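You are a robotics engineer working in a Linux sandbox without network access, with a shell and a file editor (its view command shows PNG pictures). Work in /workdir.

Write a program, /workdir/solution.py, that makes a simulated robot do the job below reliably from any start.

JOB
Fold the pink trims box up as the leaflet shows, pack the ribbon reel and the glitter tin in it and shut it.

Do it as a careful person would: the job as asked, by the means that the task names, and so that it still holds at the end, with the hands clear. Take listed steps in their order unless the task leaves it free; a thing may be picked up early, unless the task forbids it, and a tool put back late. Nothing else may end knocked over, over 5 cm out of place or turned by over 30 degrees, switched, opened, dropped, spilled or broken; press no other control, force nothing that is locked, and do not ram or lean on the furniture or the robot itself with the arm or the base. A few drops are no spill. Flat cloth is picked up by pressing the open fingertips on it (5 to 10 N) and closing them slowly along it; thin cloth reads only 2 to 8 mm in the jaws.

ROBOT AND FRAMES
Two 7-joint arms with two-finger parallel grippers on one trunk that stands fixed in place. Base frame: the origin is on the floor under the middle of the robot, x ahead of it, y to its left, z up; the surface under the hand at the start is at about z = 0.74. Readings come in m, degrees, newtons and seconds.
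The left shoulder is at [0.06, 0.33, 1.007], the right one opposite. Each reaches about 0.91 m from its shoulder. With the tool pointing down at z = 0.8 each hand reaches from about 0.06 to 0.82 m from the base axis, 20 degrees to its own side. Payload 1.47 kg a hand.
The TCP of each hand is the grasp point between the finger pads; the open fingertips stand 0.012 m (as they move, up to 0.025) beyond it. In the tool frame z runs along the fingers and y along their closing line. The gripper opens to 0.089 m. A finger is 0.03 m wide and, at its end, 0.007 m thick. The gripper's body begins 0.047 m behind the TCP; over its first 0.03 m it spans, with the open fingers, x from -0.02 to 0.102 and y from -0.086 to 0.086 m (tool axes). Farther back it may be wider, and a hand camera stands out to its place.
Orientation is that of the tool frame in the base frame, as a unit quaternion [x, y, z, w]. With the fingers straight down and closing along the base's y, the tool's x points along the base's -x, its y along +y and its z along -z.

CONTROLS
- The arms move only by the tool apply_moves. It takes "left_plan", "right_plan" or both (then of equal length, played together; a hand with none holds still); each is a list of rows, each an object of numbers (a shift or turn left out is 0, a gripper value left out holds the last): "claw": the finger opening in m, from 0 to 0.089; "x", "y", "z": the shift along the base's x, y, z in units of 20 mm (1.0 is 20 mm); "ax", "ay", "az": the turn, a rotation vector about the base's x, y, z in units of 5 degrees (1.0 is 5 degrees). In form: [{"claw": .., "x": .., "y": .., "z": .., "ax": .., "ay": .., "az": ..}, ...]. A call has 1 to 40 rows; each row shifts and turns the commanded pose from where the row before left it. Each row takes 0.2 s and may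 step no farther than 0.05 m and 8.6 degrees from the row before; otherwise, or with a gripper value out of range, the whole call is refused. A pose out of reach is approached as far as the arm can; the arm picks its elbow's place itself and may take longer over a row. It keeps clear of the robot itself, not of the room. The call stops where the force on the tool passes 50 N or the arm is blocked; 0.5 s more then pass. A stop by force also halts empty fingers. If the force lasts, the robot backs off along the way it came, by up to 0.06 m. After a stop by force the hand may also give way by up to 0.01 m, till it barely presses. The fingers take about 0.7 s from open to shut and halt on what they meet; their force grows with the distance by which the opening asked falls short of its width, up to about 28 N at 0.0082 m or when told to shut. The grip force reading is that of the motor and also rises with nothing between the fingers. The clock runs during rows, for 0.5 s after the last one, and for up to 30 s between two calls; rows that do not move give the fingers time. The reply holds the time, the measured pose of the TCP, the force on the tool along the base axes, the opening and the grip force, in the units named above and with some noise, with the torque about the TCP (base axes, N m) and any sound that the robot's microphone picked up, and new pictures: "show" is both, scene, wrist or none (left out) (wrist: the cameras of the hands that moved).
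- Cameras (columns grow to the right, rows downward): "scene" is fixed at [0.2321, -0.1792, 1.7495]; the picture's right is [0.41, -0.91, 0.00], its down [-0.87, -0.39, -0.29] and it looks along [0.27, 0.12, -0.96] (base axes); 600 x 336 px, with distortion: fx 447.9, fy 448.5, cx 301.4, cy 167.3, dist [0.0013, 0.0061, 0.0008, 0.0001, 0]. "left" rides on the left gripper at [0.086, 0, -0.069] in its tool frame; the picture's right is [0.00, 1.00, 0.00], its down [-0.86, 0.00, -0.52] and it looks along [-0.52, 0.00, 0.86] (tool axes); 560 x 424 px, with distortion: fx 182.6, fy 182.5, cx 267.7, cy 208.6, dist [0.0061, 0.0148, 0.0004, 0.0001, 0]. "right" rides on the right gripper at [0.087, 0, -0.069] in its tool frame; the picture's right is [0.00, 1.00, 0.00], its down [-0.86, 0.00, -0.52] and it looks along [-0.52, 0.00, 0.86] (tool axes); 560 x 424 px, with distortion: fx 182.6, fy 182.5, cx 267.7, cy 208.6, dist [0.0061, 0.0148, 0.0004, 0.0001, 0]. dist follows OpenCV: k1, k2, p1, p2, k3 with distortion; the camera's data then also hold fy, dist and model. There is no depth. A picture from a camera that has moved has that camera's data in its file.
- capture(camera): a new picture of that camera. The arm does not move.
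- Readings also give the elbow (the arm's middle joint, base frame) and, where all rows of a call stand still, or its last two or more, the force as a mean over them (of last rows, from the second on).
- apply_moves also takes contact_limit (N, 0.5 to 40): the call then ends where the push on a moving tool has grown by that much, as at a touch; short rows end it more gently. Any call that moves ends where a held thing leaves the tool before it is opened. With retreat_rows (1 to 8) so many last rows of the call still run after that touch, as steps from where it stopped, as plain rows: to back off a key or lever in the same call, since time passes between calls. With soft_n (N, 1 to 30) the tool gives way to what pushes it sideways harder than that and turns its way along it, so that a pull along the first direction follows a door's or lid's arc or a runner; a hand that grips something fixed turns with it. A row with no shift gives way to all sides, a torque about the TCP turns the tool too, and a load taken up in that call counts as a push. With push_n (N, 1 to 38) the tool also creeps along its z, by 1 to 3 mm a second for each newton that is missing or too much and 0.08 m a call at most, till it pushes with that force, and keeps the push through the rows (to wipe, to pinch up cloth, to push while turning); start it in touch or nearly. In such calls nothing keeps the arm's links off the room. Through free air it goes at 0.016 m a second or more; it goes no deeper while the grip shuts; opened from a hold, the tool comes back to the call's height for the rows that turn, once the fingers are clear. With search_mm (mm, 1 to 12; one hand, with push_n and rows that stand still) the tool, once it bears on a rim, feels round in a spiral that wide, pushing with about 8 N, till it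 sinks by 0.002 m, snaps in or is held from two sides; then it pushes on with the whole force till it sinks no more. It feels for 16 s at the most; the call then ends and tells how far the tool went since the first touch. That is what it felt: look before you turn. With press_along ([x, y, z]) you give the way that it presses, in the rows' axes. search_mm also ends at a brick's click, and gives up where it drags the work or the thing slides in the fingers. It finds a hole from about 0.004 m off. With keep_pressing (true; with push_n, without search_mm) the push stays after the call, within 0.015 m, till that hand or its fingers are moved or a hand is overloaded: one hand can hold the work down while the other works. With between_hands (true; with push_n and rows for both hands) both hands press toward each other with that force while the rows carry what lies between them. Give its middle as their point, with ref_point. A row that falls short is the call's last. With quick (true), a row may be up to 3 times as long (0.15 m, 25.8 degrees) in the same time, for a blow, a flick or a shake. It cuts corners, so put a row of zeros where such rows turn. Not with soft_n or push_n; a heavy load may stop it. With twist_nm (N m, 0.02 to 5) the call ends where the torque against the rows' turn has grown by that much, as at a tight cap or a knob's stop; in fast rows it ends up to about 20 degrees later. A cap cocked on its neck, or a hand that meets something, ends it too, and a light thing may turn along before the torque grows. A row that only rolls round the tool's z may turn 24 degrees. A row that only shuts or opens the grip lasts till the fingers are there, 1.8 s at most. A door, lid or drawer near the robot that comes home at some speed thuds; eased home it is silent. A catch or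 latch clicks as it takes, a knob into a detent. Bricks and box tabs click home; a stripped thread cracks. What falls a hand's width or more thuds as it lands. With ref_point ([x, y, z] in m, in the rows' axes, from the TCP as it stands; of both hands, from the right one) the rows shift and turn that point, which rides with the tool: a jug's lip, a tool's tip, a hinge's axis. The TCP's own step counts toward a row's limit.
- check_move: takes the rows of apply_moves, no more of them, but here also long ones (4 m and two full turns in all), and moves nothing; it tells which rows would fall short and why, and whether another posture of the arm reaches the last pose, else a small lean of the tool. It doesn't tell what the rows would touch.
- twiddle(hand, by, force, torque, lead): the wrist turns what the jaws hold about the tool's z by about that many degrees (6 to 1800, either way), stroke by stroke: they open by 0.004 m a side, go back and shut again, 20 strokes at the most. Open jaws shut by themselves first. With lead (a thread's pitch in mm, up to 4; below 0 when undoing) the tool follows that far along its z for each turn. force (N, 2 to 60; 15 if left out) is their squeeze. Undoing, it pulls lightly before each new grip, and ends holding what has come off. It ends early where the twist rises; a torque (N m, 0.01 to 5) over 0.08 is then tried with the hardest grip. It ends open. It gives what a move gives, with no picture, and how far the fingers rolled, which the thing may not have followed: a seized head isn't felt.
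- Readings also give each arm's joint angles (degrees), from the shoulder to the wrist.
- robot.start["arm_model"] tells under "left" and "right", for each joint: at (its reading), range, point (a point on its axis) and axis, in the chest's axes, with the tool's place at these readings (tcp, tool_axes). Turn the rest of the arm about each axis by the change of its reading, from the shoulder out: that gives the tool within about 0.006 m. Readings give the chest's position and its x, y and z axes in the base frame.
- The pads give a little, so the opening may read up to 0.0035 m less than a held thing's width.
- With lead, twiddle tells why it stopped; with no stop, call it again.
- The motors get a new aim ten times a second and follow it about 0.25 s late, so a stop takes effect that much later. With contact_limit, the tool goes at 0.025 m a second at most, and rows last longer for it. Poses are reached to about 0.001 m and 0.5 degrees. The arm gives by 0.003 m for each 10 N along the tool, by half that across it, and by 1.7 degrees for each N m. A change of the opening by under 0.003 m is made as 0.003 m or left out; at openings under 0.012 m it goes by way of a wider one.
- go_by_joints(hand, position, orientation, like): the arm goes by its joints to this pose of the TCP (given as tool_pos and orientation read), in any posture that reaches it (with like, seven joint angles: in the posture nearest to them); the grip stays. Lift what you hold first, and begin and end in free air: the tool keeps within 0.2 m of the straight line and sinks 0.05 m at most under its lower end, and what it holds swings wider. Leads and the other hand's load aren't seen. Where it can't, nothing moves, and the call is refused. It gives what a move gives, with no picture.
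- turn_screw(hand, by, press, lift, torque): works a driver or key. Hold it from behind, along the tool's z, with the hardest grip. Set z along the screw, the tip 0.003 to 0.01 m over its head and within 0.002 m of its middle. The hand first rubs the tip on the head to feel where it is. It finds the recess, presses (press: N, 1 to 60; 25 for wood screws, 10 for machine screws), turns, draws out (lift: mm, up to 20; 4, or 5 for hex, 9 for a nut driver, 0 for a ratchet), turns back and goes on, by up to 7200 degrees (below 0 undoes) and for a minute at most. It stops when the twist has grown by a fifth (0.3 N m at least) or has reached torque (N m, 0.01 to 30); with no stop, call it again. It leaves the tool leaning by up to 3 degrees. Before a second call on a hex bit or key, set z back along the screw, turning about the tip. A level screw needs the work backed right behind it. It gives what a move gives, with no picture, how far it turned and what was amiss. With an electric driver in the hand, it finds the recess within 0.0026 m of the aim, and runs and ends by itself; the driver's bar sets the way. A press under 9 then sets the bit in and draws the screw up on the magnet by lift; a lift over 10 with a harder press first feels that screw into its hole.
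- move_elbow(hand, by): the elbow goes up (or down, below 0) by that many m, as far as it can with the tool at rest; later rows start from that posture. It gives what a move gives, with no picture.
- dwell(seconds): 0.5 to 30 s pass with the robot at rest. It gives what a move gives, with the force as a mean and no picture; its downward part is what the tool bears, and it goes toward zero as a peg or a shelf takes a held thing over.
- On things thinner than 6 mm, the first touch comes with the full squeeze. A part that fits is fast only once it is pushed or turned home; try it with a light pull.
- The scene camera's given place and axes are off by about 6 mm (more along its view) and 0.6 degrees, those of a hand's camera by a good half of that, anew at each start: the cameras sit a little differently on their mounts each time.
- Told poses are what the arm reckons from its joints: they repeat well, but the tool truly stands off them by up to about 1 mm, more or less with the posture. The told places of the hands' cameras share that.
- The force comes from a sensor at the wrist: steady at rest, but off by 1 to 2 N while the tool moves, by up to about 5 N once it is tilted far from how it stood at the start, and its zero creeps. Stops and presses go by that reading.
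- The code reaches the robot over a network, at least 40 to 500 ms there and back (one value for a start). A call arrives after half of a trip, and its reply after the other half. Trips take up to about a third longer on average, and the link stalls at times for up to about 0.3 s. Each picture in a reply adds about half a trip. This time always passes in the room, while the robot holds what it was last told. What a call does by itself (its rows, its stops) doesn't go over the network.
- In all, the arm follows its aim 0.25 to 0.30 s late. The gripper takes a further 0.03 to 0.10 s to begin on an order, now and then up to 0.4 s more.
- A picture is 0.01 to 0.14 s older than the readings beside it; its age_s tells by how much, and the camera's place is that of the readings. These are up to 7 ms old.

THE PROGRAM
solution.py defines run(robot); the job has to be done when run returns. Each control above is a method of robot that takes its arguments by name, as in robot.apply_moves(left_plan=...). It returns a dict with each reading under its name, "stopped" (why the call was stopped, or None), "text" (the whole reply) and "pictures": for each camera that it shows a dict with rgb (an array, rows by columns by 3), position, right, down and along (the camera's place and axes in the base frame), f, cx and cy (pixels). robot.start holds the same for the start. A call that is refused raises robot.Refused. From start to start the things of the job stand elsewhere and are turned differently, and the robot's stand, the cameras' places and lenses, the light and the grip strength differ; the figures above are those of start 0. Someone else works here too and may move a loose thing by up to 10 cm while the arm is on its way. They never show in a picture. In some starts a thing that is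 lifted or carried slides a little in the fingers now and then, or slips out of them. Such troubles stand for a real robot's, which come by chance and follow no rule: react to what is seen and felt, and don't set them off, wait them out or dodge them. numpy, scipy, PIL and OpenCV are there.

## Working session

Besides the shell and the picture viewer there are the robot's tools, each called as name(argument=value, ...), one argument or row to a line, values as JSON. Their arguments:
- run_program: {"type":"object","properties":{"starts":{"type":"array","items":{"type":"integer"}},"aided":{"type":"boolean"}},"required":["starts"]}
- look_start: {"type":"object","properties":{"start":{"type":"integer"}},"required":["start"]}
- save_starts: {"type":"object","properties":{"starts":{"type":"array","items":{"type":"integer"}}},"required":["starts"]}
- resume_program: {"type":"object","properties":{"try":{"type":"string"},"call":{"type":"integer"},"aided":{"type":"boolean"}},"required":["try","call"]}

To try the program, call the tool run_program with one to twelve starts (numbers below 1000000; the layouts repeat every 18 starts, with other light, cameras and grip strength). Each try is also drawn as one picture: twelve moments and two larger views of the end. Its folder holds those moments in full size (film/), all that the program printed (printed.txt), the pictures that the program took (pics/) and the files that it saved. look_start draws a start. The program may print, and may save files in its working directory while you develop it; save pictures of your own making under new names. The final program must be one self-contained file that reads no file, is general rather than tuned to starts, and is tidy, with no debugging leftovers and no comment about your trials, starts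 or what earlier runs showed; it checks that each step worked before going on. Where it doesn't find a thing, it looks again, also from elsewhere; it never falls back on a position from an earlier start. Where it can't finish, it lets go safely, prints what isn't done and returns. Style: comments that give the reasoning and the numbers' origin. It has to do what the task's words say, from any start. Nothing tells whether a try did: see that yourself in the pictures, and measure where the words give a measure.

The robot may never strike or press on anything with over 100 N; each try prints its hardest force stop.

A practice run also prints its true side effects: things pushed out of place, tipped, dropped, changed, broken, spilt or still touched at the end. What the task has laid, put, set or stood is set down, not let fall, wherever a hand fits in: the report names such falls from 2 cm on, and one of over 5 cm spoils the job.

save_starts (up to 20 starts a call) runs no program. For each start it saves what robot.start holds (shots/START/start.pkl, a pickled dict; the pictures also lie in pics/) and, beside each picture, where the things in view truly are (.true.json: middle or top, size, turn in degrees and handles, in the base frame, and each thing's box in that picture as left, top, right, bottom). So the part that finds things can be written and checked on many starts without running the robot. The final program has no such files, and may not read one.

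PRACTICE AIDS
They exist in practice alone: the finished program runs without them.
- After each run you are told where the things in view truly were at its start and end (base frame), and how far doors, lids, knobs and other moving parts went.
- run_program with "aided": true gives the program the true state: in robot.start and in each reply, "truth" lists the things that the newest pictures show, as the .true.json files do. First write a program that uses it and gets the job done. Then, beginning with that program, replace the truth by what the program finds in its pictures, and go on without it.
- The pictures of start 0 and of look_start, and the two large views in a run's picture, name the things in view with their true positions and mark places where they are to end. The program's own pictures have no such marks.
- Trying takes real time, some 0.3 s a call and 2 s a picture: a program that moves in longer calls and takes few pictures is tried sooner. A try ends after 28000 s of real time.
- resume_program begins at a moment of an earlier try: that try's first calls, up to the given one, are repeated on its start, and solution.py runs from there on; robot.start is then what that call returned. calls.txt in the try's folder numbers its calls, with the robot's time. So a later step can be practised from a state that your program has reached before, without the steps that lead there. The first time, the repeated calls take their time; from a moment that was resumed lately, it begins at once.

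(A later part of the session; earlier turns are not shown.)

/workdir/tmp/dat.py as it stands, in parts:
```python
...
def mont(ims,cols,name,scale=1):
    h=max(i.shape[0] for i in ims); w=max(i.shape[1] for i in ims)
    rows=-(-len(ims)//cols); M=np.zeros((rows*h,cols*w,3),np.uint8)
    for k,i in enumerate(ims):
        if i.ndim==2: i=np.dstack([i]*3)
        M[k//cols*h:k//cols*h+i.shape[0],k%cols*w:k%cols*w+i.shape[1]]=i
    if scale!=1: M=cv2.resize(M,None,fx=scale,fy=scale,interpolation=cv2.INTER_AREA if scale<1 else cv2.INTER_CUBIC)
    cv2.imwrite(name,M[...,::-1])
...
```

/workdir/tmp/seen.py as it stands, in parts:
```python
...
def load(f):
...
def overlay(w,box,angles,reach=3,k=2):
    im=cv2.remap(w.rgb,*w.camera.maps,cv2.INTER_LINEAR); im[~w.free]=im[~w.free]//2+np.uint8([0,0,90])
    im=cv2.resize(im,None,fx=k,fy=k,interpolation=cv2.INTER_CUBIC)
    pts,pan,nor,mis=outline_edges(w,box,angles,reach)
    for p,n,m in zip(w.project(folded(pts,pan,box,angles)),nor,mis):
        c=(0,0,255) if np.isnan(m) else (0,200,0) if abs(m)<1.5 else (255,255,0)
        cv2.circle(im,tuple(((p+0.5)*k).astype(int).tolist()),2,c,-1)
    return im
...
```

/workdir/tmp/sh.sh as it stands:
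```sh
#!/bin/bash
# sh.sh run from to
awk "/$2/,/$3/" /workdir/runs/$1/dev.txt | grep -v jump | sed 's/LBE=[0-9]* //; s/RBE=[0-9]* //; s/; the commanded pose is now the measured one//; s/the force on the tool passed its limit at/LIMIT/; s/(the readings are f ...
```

```bash
cd /workdir; for s in 8 9 12; do echo == $s; tmp/sh.sh 060_start$s "shut the lid 0" "survey" 210 | tail -n +8 | cut -c1-210; done; grep -n "out of reach" runs/060_start1/dev.txt | head -2 | cut -c150-500; grep -n "out of reach" runs/060_start3/dev.txt | head -1 | cut -c150-500
```

```text
== 8
#404   r tip[192.1 527.5 229.6] e[-0.1  0.1 -0.3] F[0.2 0.1 0.3] w89
#406 glance 435 -29 179.3 share 0.84/168 err[-1.2  0.6] -0.4
#407   r tip[ -4.2 222.9 117. ] e[-0.3  0.7 -0.1] F[0.3 0.1 0.1] w89
#408   r tip[ -3.7 242.2  62.9] e[-0.1  0.1 -0.6] F[0.1 0.2 0.7] w89
#409   r tip[ -4.  224.8  16.5] e[-0.3 -0.4  0. ] F[0.3 0.1 0.3] w89
#410   r tip[ -4.4 223.7   9.4] e[-0.7  0.5  0.3] F[0.3 0.2 0.5] w89
#411   r tip[ -4.3 223.7   9.2] e[-0.6  0.5  0.9] F[0.7 0.  3.1] w89
#412   r tip[ -4.2 214.6   9.3] e[-0.4  1.4  0.2] F[0.5 2.9 1.7] w89
#413   r tip[  0.2  29.7 190.9] e[0.3 0.1 0.1] F[-0.   0.9  0.5] w89
#414   r tip[  0.1 -57.1 131.1] e[ 0.1 -0.2  0.4] F[-0.3  1.4  0.9] w89 BW=90 FW=90 IW=95 LFE=90 LLW=99 LS=89 lid=44 LF=77 RLW=99 RS=90 WT=84
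#415   l tip[ 92.1 -13.6  31.7] e[-0.1 -0.1  0.1] F[-0.3 -0.9  0.2] w24
#416   l tip[ 93.1 -63.1  81.7] e[ 0.3 -0.8 -0.1] F[-0.3 -0.8  0.3] w24
#417   l tip[  93.4 -182.8  122.2] e[ 0.5 -0.4  0.5] F[-0.4 -0.7  0.2] w24
#420 lid 434 -23 179.4 share 0.57/217 err[-0.1 -1.9] 0.1 | FW=90/90 WT=80/84 IW=99/95 BW=87/90 lid=46/43 LF=73/77 RS=88/90 RLW=97/99 RBE=88/? RFE=85/? LS=90/89 LLW=100/99 LBE=88/90 LFE=85/90
#421   r tip[ -0.2 -44.1  94.3] e[-0.2 -0.3 -0.1] F[ 0.9 -0.8  1.7] w50 BW=90 FW=90 IW=95 LFE=90 LLW=99 LS=89 lid=64 LF=80 RLW=99 RS=90 WT=84
#422   r tip[  0.2 -41.8  72.7] e[ 0.1 -0.  -0.5] F[ 0.6 -0.1  2. ] w34 BW=90 FW=90 IW=95 LFE=90 LLW=99 LS=89 lid=75 LF=99 RLW=99 RS=90 WT=84
#423   r tip[  0.1 -70.7  71.4] e[-0.  -0.  -0.1] F[1.  0.7 1.9] w89 BW=88 FW=90 IW=95 LFE=90 LLW=99 LS=89 lid=78 LF=96 RLW=99 RS=90 WT=84
#424   r tip[ -0.3 -80.7  32.1] e[-0.3 -0.   0.5] F[ 0.4 -0.3  2. ] w89 BW=90 FW=90 IW=95 LFE=90 LLW=99 LS=90 lid=93 LF=87 RLW=99 RS=90 WT=84
#428   r tip[ -0.7 -78.8  55.9] e[-0.6  0.1 -0.9] F[0.1 0.  0.5] w89 BW=88 FW=90 IW=95 LFE=90 LLW=99 LS=90 lid=94 LF=86 RLW=99 RS=90 WT=84
#429   r tip[  0.1 -79.7 277. ] e[ 0.2 -0.8  0. ] F[0.5 0.  0.5] w89
#432   l tip[ 137.8 -371.8  230.2] e[-0.5 -0.   0.3] F[-0.5 -0.   0.3] w89
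#434 survey 434 -13 178.6 share 0.91/300 err[ 0.1 -1.9] -0.1 | FW=90/90 WT=80/84 IW=99/95 BW=82/88 lid=93/94 LF=90/86 RS=90/90 RLW=90/99 RBE=90/? RFE=86/? LS=91/90 LLW=89/99 LBE=90/90 LFE=85/90 | best 88/90/90/
== 9
#420 glance 518 -134 180.0 share 0.77/168 err[1.5 0.7] 0.2
#421   r tip[ -3.6 221.7 117.4] e[ 0.  -0.2  0.3] F[-0.4 -0.5  0.7] w89
#422   r tip[ -3.8 244.8  63.5] e[-0.2  0.3  0. ] F[-0.5 -0.3  0.4] w89
#423   r tip[ -3.9 224.5  16.1] e[-0.3 -0.4 -0.4] F[-0.5 -0.7  0.5] w89
#424   r tip[ -3.8 222.4   9.6] e[-0.2 -0.6  0.5] F[ 0.  -0.4  1.8] w89
#425   r tip[ -3.7 214.3   9.7] e[0.1 1.3 0.4] F[-0.6  2.1  0.4] w89
#426   r tip[ -3.7 214.3   9.8] e[0.1 1.9 0.5] F[-0.7  1.9  0.2] w89
#427   r tip[ -4.1 213.8  10. ] e[-0.3  2.4  0.7] F[-0.9  3.   0.1] w89
#428   r tip[  0.1  30.1 190.9] e[0.1 0.4 0.1] F[0.2 0.3 1. ] w89
#429   r tip[  0.1 -56.3 130.7] e[0.1 0.5 0. ] F[-0.4  0.3  1. ] w89 BW=90 FW=90 IW=98 LLW=98 LS=90 lid=44 LF=76 RLW=98 RS=90 WT=81
#430   l tip[ 90.6 -17.   31.7] e[-0.1 -0.   0.2] F[ 1.1 -0.3 -2.8] w24
#431   l tip[ 91.6 -65.5  82. ] e[0.5 0.3 0.3] F[ 1.  -0.4 -3.2] w24
#432   l tip[  91.9 -186.3  121.9] e[ 0.8 -0.5  0.2] F[ 0.9  0.  -2.7] w24
#435 lid 520 -129 180.1 share 0.48/129 err[-1.  -0.5] 0.4 | FW=88/90 WT=79/81 IW=98/98 BW=89/90 lid=43/43 LF=73/76 RS=87/90 RLW=98/98 RBE=89/90 RFE=87/? LS=90/90 LLW=97/98 LBE=88/90 LFE=82/?
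#436   r tip[ -0.1 -43.7  94.5] e[-0.1 -0.   0.1] F[ 0.3 -0.7  1. ] w50 BW=90 FW=90 IW=98 LFE=90 LLW=98 LS=90 lid=63 LF=84 RLW=98 RS=90 WT=81
#437   r tip[ -0.8 -41.5  80. ] e[-0.8  0.3  6.4] F[ 3.2  3.4 14.3] w39 BW=90 FW=90 IW=98 LFE=90 LLW=98 LS=90 lid=70 LF=97 RLW=98 RS=90 WT=81
#438   r tip[ -2.3 -69.   79.9] e[-2.3  1.5  8.2] F[ 2.5  3.3 14.7] w89 BW=89 FW=90 IW=98 LFE=90 LLW=98 LS=90 lid=72 LF=95 RLW=98 RS=90 WT=81
#439   r tip[ -5.5 -75.1  67.2] e[-5.5  4.9 35.1] F[ 0.6 -0.8  2.5] w89 BW=88 FW=90 IW=85 LFE=90 LLW=98 LS=90 lid=73 LF=94 RLW=98 RS=90 WT=94 :: row 9: LIMIT 53 N 
#439 MISS the right hand was stopped: row 9: LIMIT 53 N 
#440   r tip[ -5.1 -77.  278.1] e[ 0.4 -1.7 -1.3] F[-0.  -0.5 -0.7] w89
#444 survey 524 -103 179.2 share 0.71/407 err[-1.3 -5.8] 0.3 | FW=91/90 WT=79/94 IW=97/85 BW=71/46 lid=-/37 LF=81/77 RS=88/90 RLW=99/98 RBE=88/89 RFE=86/? LS=92/90 LLW=104/98 LBE=88/87 LFE=86/? | best 72/0/77:1
== 12
#411   r tip[207.2 553.8 229.7] e[-0.3 -0.2 -0.2] F[0.  0.3 0.1] w89
#413 glance 445 -4 180.4 share 0.82/176 err[-1.   1.3] -0.0
#414   r tip[ -4.  222.4 116.9] e[-0.3  0.4 -0.4] F[0.3 0.1 0.1] w89
#415   r tip[ -4.  241.6  63.6] e[-0.2 -0.4  0.1] F[0.  0.2 0.3] w89
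#416   r tip[ -3.6 225.2  16.1] e[ 0.1  0.2 -0.4] F[-0.1  0.1  0.3] w89
#417   r tip[ -4.1 222.7   9.3] e[-0.4 -0.3  0.2] F[0.1 1.  2.1] w89
#418   r tip[ -3.7 214.    9.4] e[ 0.1  1.  -0.1] F[-0.8  3.   0.2] w89
#419   r tip[ -0.6  29.1 190.6] e[-0.6 -0.6 -0.2] F[ 0.7  0.8 -0.2] w89
#420   r tip[  0.1 -56.8 130.2] e[ 0.   0.1 -0.5] F[0.5 0.9 1.6] w89 BW=90 FW=90 IW=96 LFE=90 LLW=99 LS=89 lid=44 LF=75 RLW=99 RS=90 WT=83
#421   l tip[ 92.2 -17.7  31.2] e[ 0.5 -0.2 -0.3] F[0.7 0.4 0.5] w24
#422   l tip[ 92.1 -66.   81.4] e[ 0.4 -0.1 -0.5] F[0.6 0.4 0.4] w24
#423   l tip[  92.  -186.1  122. ] e[ 0.2 -0.2  0.2] F[0.4 0.5 0.4] w24
#426 lid 446 -2 180.2 share 0.72/350 err[-1.3  2.6] -0.1 | FW=86/90 WT=78/83 IW=99/96 BW=92/90 lid=41/43 LF=71/75 RS=90/90 RLW=98/99 RBE=84/? RFE=90/? LS=95/89 LLW=92/99 LBE=88/90 LFE=90/90
#427   r tip[ -0.2 -44.   94.8] e[-0.2 -0.3  0.4] F[-0.4  0.   1.3] w50 BW=90 FW=90 IW=96 LFE=90 LLW=99 LS=89 lid=63 LF=83 RLW=99 RS=90 WT=83
#428   r tip[ -0.8 -41.4  80.9] e[-0.8  0.4  7.2] F[ 3.9  3.1 15.9] w39 BW=90 FW=90 IW=96 LFE=90 LLW=99 LS=89 lid=70 LF=96 RLW=99 RS=90 WT=83
#429   r tip[ -0.4 -70.7  71.4] e[-0.4 -0.  -0.2] F[-0.2  1.   1.2] w89 BW=90 FW=90 IW=96 LFE=90 LLW=99 LS=89 lid=75 LF=76 RLW=99 RS=90 WT=83
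#430   r tip[ -0.6 -81.2  38.6] e[-0.5 -0.7  6.8] F[ 4.7  3.1 14.3] w89 BW=90 FW=90 IW=96 LFE=90 LLW=99 LS=89 lid=88 LF=9 RLW=99 RS=90 WT=83
#434   r tip[ -0.3 -79.1  56.8] e[-0.2 -0.3 -0.1] F[-0.3  0.9  0.8] w89 BW=88 FW=90 IW=96 LFE=90 LLW=99 LS=89 lid=82 LF=28 RLW=99 RS=90 WT=84
#435   r tip[  0.7 -79.6 275.2] e[ 0.8 -0.7 -1. ] F[-0.2  0.8 -0.3] w89
#438   l tip[ 144.3 -352.4  229.9] e[-0.1  0.  -0. ] F[-0.2 -0.1  0.2] w89
#440 survey 446 -2 179.3 share 0.72/274 err[-0.7  6.8] -0.7 | FW=83/90 WT=77/84 IW=98/96 BW=59/50 lid=40/52 LF=63/29 RS=90/90 RLW=100/99 RBE=86/87 RFE=90/? LS=91/89 LLW=94/99 LBE=88/88 LFE=90/90 | best 60/36/77
 WT=82 :: right hand out of reach, approached as far as the arm can: row 5 (row 5: the arm is stretched; short by 0.003 m and 2.0 degrees)

=83 :: right hand out of reach, approached as far as the arm can: row 6 (row 6: the arm is stretched; short by 0.005 m and 2.0 degrees)
```

```bash
cd /workdir; tmp/sh.sh 060_start12 "pack the ribbon reel 0" "pack the glitter" 190; for s in 1 ; do tmp/sh.sh 060_start$s "fold up the left side 0" "fold up the left side 1" 190; done
```

```text
#332 ===== pack the ribbon reel 0 real 1103 sim 803
#332 discs packed 0  0.08:NONE(516,49) 0.08:NONE(516,49)
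#335 found board [446.4 169.8  35.4] 1.00 err [2.4 0.8] true z 3 tilt 0
#335 discs loose 2  0.92:tin~1.5 0.80:reel~2.4
#335 plan left  score 35 spare 35
#337   l tip[ 141.4 -353.2  225.2] e[ 0.2 -0.2 -0.1] F[-0.3 -0.1  0.4] w76
#339 discs close 1  0.88:reel~1.0
#340   l tip[   5.6 -124.8   47.2] e[-1.   0.5  2.3] F[-0.  -1.1  4.9] w76
#341   l tip[   5.5 -124.3   47. ] e[-1.   1.  32.2] F[-0.3  0.3  1.7] w76 :: row 1: TOUCH
#341 MISS the fingers met something on their way down
#342   l tip[   6.5 -125.4  108.7] e[ 0.9 -1.  -0.7] F[-0.4 -0.2  0.4] w76
#345   l tip[ 140.9 -353.   229.9] e[-0.4  0.  -0. ] F[-0.2  0.   0.3] w89
#347 survey 443 -3 180.4 share 0.93/336 err[-1.   1.2] -0.1 | FW=84/90 WT=75/83 IW=98/96 LF=76/76 RS=90/90 RLW=99/99 RBE=87/86 RFE=89/90 LS=89/89 LLW=95/? LBE=88/90 LFE=89/90
#347 discs packed 0  0.10:NONE(516,54) 0.10:NONE(516,54)
#347 ===== pack the ribbon reel 1 real 1127 sim 826
#347 discs packed 0  0.10:NONE(516,54) 0.10:NONE(516,54)
#350 found board [446.8 169.7  80.5] 1.00 err [2.8 0.7] true z 3 tilt 0
#350 discs loose 2  0.92:tin~3.6 0.79:reel~2.7
#350 plan left  score 33 spare 35
#352   l tip[ 140.2 -353.2  225.9] e[-0.5  0.4  0.6] F[-0.1 -0.1  0.6] w76
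#354 discs close 1  0.90:reel~1.7
#355   l tip[   5.9 -126.1   47.3] e[-0.8 -0.7  2.4] F[ 0.6 -0.9  4. ] w76
#356   l tip[   6.  -126.5   45.9] e[-0.7 -1.1 31.1] F[-0.3 -0.3  0.4] w76 :: row 1: TOUCH
#356 MISS the fingers met something on their way down
#357   l tip[   6.3 -124.9  110. ] e[0.3 1.7 0.7] F[-0.2 -0.2  0.3] w76
#360   l tip[ 140.7 -353.3  229.7] e[ 0.   0.3 -0.2] F[-0.2 -0.1  0.3] w89
#362 survey 444 -3 180.3 share 0.94/334 err[-1.1  1.5] -0.1 | FW=85/90 WT=75/83 IW=98/96 LF=76/75 RS=89/90 RLW=99/99 RBE=87/86 RFE=89/90 LS=89/89 LLW=95/? LBE=88/90 LFE=89/90
#362 discs packed 0  0.08:NONE(517,50) 0.08:NONE(517,50)
#362 ===== pack the ribbon reel 2 real 1158 sim 851
#362 discs packed 0  0.08:NONE(517,50) 0.08:NONE(517,50)
#365 found board [446.  169.5  80.4] 1.00 err [2.  0.5] true z 3 tilt 0
#365 discs loose 2  0.92:tin~5.1 0.77:reel~1.1
#365 plan left  score 31 spare 35
#367   l tip[ 141.2 -354.   225.6] e[-0.5 -0.2  0.3] F[-0.1 -0.2  0.5] w76
#369 discs close 1  0.88:reel~1.5
#370   l tip[   6.5 -125.8   45.2] e[-0.  -0.1  0.4] F[-0.1 -0.3  0.7] w76
#371   l tip[   7.  -125.9   15. ] e[ 0.5 -0.2  0.2] F[-0.1 -0.2  0.3] w76
#372   l tip[   6.1 -125.7    9.1] e[-0.4 -0.  -0. ] F[-0.1 -0.3  0.3] w51
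#373   l tip[35.6  1.7 72.3] e[-0.5 -0.3 -0.2] F[-0.5 -0.6  0.1] w51
#374 glance 442 -4 180.5 share 0.66/108 err[0.4 2.1] 0.1
#375   l tip[35.5  2.3 22.7] e[-0.5  0.4  0.6] F[-0.1 -0.3  0.6] w51
#376   l tip[36.1  1.7  5.9] e[ 0.1 -0.2  6.4] F[-0.1 -0.6  0.9] w51 :: row 1: TOUCH
#377   l tip[36.2  1.8  8.1] e[ 0.1  0.1 -0.1] F[-0.  -0.3  0.4] w63
#378   l tip[ 36.2   2.  108.5] e[ 0.1  0.3 -0.7] F[ 0.1 -0.4 -0.1] w63
#381   l tip[ 140.3 -354.4  229.8] e[-0.4  0.1 -0.1] F[ 0.1 -0.2  0.4] w89
#383 survey 444 -4 180.4 share 0.95/334 err[-1.   1.9] -0.1 | FW=85/90 WT=75/83 IW=98/96 LF=76/75 RS=90/90 RLW=98/99 RBE=88/86 RFE=89/90 LS=90/89 LLW=95/? LBE=88/90 LFE=89/90
#383 discs packed 1  1.00:reel~2.3 0.09:NONE(517,45)
#383 discs packed 1  1.00:reel~2.3 0.09:NONE(517,45)
#383 ===== pack the glitter tin 0 real 1200 sim 886
#53 ===== fold up the left side 0 real 155 sim 134
#53 plan right hinge[-91.5  25. ] along[-0.  1.] cam[-0.  1.] score 27 spare 35 hold [30.  0.  3.] z[-35.  60. -72.] x[-93. -12.  35.]
#55   l tip[ 540.1 -236.1  217.2] e[-0.6 -0.1 -0.5] F[ 0.  -0.2 -0.1] w0
#57 glance 596 -159 144.1 share 0.97/117 err[ 0.4 -0.5] 0.3
#58   l tip[16.5  1.8 72.8] e[-0.2 -0.2 -0.5] F[-0.4 -0.9  1. ] w0
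#59   l tip[15.8  1.6 14.3] e[-0.9 -0.4 -0. ] F[-0.4 -0.9  1.3] w0
#60   l tip[14.5  1.6  9.2] e[-2.2 -0.6 -5.2] F[ 6.1 -2.4 19.8] w0
#61   l tip[14.5  1.6  9.3] e[-3.2  0.8  0. ] F[ 1.4 -1.8 20.4] w0
#63 glance 598 -162 143.5 share 0.95/106 err[-1.  -0.6] -0.1
#64   r tip[-107.1   29.1  115.2] e[0.7 0.4 0.8] F[0.  0.1 0. ] w89
#65   r tip[-110.8   29.1   63.6] e[0.1 0.4 0.2] F[-0.1  0.  -0.2] w89
#66   r tip[-110.7   28.7   16.8] e[ 0.2 -0.   0.4] F[-0.1  0.  -0.1] w89
#67   r tip[-108.4   28.7    9.4] e[ 0.5 -0.   0.4] F[-0.3  0.2 -0.2] w89
#68   r tip[-108.5   28.8    9.2] e[0.4 0.1 1. ] F[-0.1  0.2  0.1] w89
#69   r tip[-108.3   29.     8.7] e[0.6 0.3 1.1] F[-0.5  0.1  0.4] w89
#70   r tip[-108.9   28.3    8.4] e[ 0.  -0.4  1.5] F[0.2 0.7 2.4] w89
#71   r tip[-101.2   28.4    8.8] e[-3.2 -0.2  1.3] F[-6.8 -2.3 -0.4] w89
#72   r tip[-20.3  25.   55.7] e[0.5 0.1 0.5] F[-0.3  0.6 -0.3] w89
#74   r tip[-74.1  24.9  56.9] e[-0.2 -0.2  0.5] F[ 0.   0.6 -0.5] w89
#75   r tip[-74.1  25.3 127.4] e[-0.3  0.2 -0. ] F[-0.1  0.6 -0.5] w89
#77   l tip[21.2  1.6 95.6] e[  5.3   0.1 -16.9] F[-0.4 -1.   1.5] w0
#81 survey 596 -162 142.9 share 0.93/433 err[-0.2 -0.1] 0.0 | RS=75/75 | best 0:2076 10:2031 20:2007
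#81 ===== fold up the left side 1 real 247 sim 204
```

```bash
cd /workdir; cat tmp/seen.py; cat tmp/v5.py | head -30; cat tmp/seq.py; ls runs/060_start9/seen | tail -12; ls runs/060_start9/state | tail -8; ls runs/060_start12/state | tail -8
```

```text
import sys; sys.path.insert(0,'/workdir/src')
from g_job import *
import b_sight,glob
from dat import mont
def load(f):
    d=pickle.load(open(f,'rb')); cams={}; VS=[]
    for v in d['views']:
        p=dict(v['pic']); p['rgb']=cv2.imdecode(p['png'],1)
        if v['cam'] not in cams:
            c=cams[v['cam']]=Camera(v['cam'],p); c.mount,c.grey=d['cams'][v['cam']]
        w=View(cams[v['cam']],p,v['balls']); w.rgb=p['rgb']; w.truth=v['truth']; w.name=v['cam']; VS.append(w)
    d['VS']=VS; d['T']=tdict(*[v.truth for v in VS]); d['B']=tplace(d['T']); d['box']=d['box'] and Place(*d['box'])
    return d
def overlay(w,box,angles,reach=3,k=2):
    im=cv2.remap(w.rgb,*w.camera.maps,cv2.INTER_LINEAR); im[~w.free]=im[~w.free]//2+np.uint8([0,0,90])
    im=cv2.resize(im,None,fx=k,fy=k,interpolation=cv2.INTER_CUBIC)
    pts,pan,nor,mis=outline_edges(w,box,angles,reach)
    for p,n,m in zip(w.project(folded(pts,pan,box,angles)),nor,mis):
        c=(0,0,255) if np.isnan(m) else (0,200,0) if abs(m)<1.5 else (255,255,0)
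        cv2.circle(im,tuple(((p+0.5)*k).astype(int).tolist()),2,c,-1)
    return im
def F(run,n): return glob.glob('/workdir/runs/%s/seen/%03d_*'%(run,n))[0]
from seen import *
ims=[]
for r,n in [a.split(':') for a in sys.argv[1:]]:
    d=load([f for f in glob.glob('/workdir/runs/%s/seen/%03d_*'%(r,int(n))) if 'survey' not in f][0]); w=d['VS'][-1]
    im=cv2.remap(w.rgb,*w.camera.maps,cv2.INTER_LINEAR); im[~w.free]=im[~w.free]//2+np.uint8([0,0,90])
    find_discs(w,6,lambda p:p[:,0]>0)
    for p,s in DISCS[-2:]: cv2.polylines(im,[w.project(ring(33,20)+[p.x,p.y,0]).astype(np.int32)],True,(0,255,0))
    ims+=[im[:300],(disc_colour(w)*255).astype(np.uint8)[:300]]
mont(ims,2,'m.png',0.9)
# offline: plan every step in turn on a layout, with drags
import sys; sys.path.insert(0,'/workdir/src')
import g_job; from g_job import *
import time,glob,json,f_bench
Dev.file=open('/dev/null','w'); Dev.keep=False
FOOT=[716,790,721,782,811,734,834,697,629,881,750,770,618,650,772,700,810,610]
class Stop(Exception): pass
def layout(n):
    T={}
    for f in glob.glob('/workdir/shots/%d/pics/*.true.json'%n):
        for q in json.load(open(f))['things']: T[q['name']]=q
    P=lambda q:Place(q['centre'][0]*1000,q['centre'][1]*1000,q['yaw'])
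    class RB:
        Refused=Exception; start=pickle.load(open('/workdir/shots/%d/start.pkl'%n,'rb'))
    j=Job(RB()); j.box=P(T['pink trims box']); j.board=P(T['ribbon board']); j.room.blocks['board']=j.board,BOARD_HALF,24
    j.room.leaflet=Place(FOOT[n],j.box.y,0); j.room.table_front=min(j.board.to_room(rectangle(*BOARD_HALF,90))[:,0].min(),j.box.x-110)
    return j
out=[]
def PL(job,plan):
    out.append('%.0f'%plan.spare); raise Stop
f_bench.PLANNED=PL
def drag(self,route):
    try: odrag(self,route)
    except Stop: out[-1]='[drag %s->%d,%d,%d]'%(out[-1],*route[-1])
    self.box=route[-1]
odrag=Bench.drag; Bench.drag=drag
for n in eval(sys.argv[1]):
    j=layout(n); t=time.time(); out.clear(); s=int(-np.sign(cos(j.box.yaw))); out.append('%d: %d,%d,%d'%(n,*j.box))
    ops=[('s1',lambda:j.fold_side(s),{named(s)+' side':77}),('s2',lambda:j.fold_side(-s),{named(-s)+' side':77})]
    ops+=[('e',partial(j.fold_ear,a,e),{'%s %s ear'%(named(a),w):85}) for a in(1,-1) for e,w in((-1,'front'),(1,'back'))]
    ops+=[('wall',j.raise_front_wall,{'front wall':42}),('roll',j.roll_inner_wall,ROLLED),('seat',j.seat_tabs,{}),('wR',partial(j.fold_wing,1),{'right lid wing':95}),('wL',partial(j.fold_wing,-1),{'left lid wing':95}),('flap',j.fold_flap,{'lid flap':77}),('lid',j.shut_lid,{})]
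    for name,f,st in ops:
        out.append(name)
        try: f()
        except Stop: pass
        j.angles.update(st)
    print(' '.join(out),'t%.0f'%(time.time()-t),flush=True)
398_discs_close.pkl
403_glance.pkl
411_discs_packed.pkl
411_survey.pkl
415_glance.pkl
420_glance.pkl
435_lid.pkl
444_survey.pkl
448_glance.pkl
452_survey.pkl
455_glance.pkl
459_survey.pkl
300.pkl
344.pkl
369.pkl
390.pkl
411.pkl
444.pkl
452.pkl
459.pkl
332.pkl
347.pkl
362.pkl
383.pkl
403.pkl
440.pkl
457.pkl
474.pkl
```

```bash
cd /workdir/tmp; cat > v6.py <<'E'
from seen import *
ims=[]
for a in sys.argv[1:]:
    r,n=a.split(':'); f=[f for f in glob.glob('/workdir/runs/%s/seen/%03d_*'%(r,int(n))) if 'discs' not in f][0]; d=load(f)
    ang={n:q['now'] for n,q in d['T'].items() if n in PANELS and 'now' in q}; A={**d['angles'],**ang}
    for w in d['VS']:
        im=overlay(w,d['B'],A,k=1); ims.append(cv2.resize(im,(560,424)) if w.name=='scene' else im)
mont(ims,3,'m.png',0.9)
E
python v6.py 060_start9:444 060_start9:448 060_start12:440 060_start12:449
```

```text
(no output)
```

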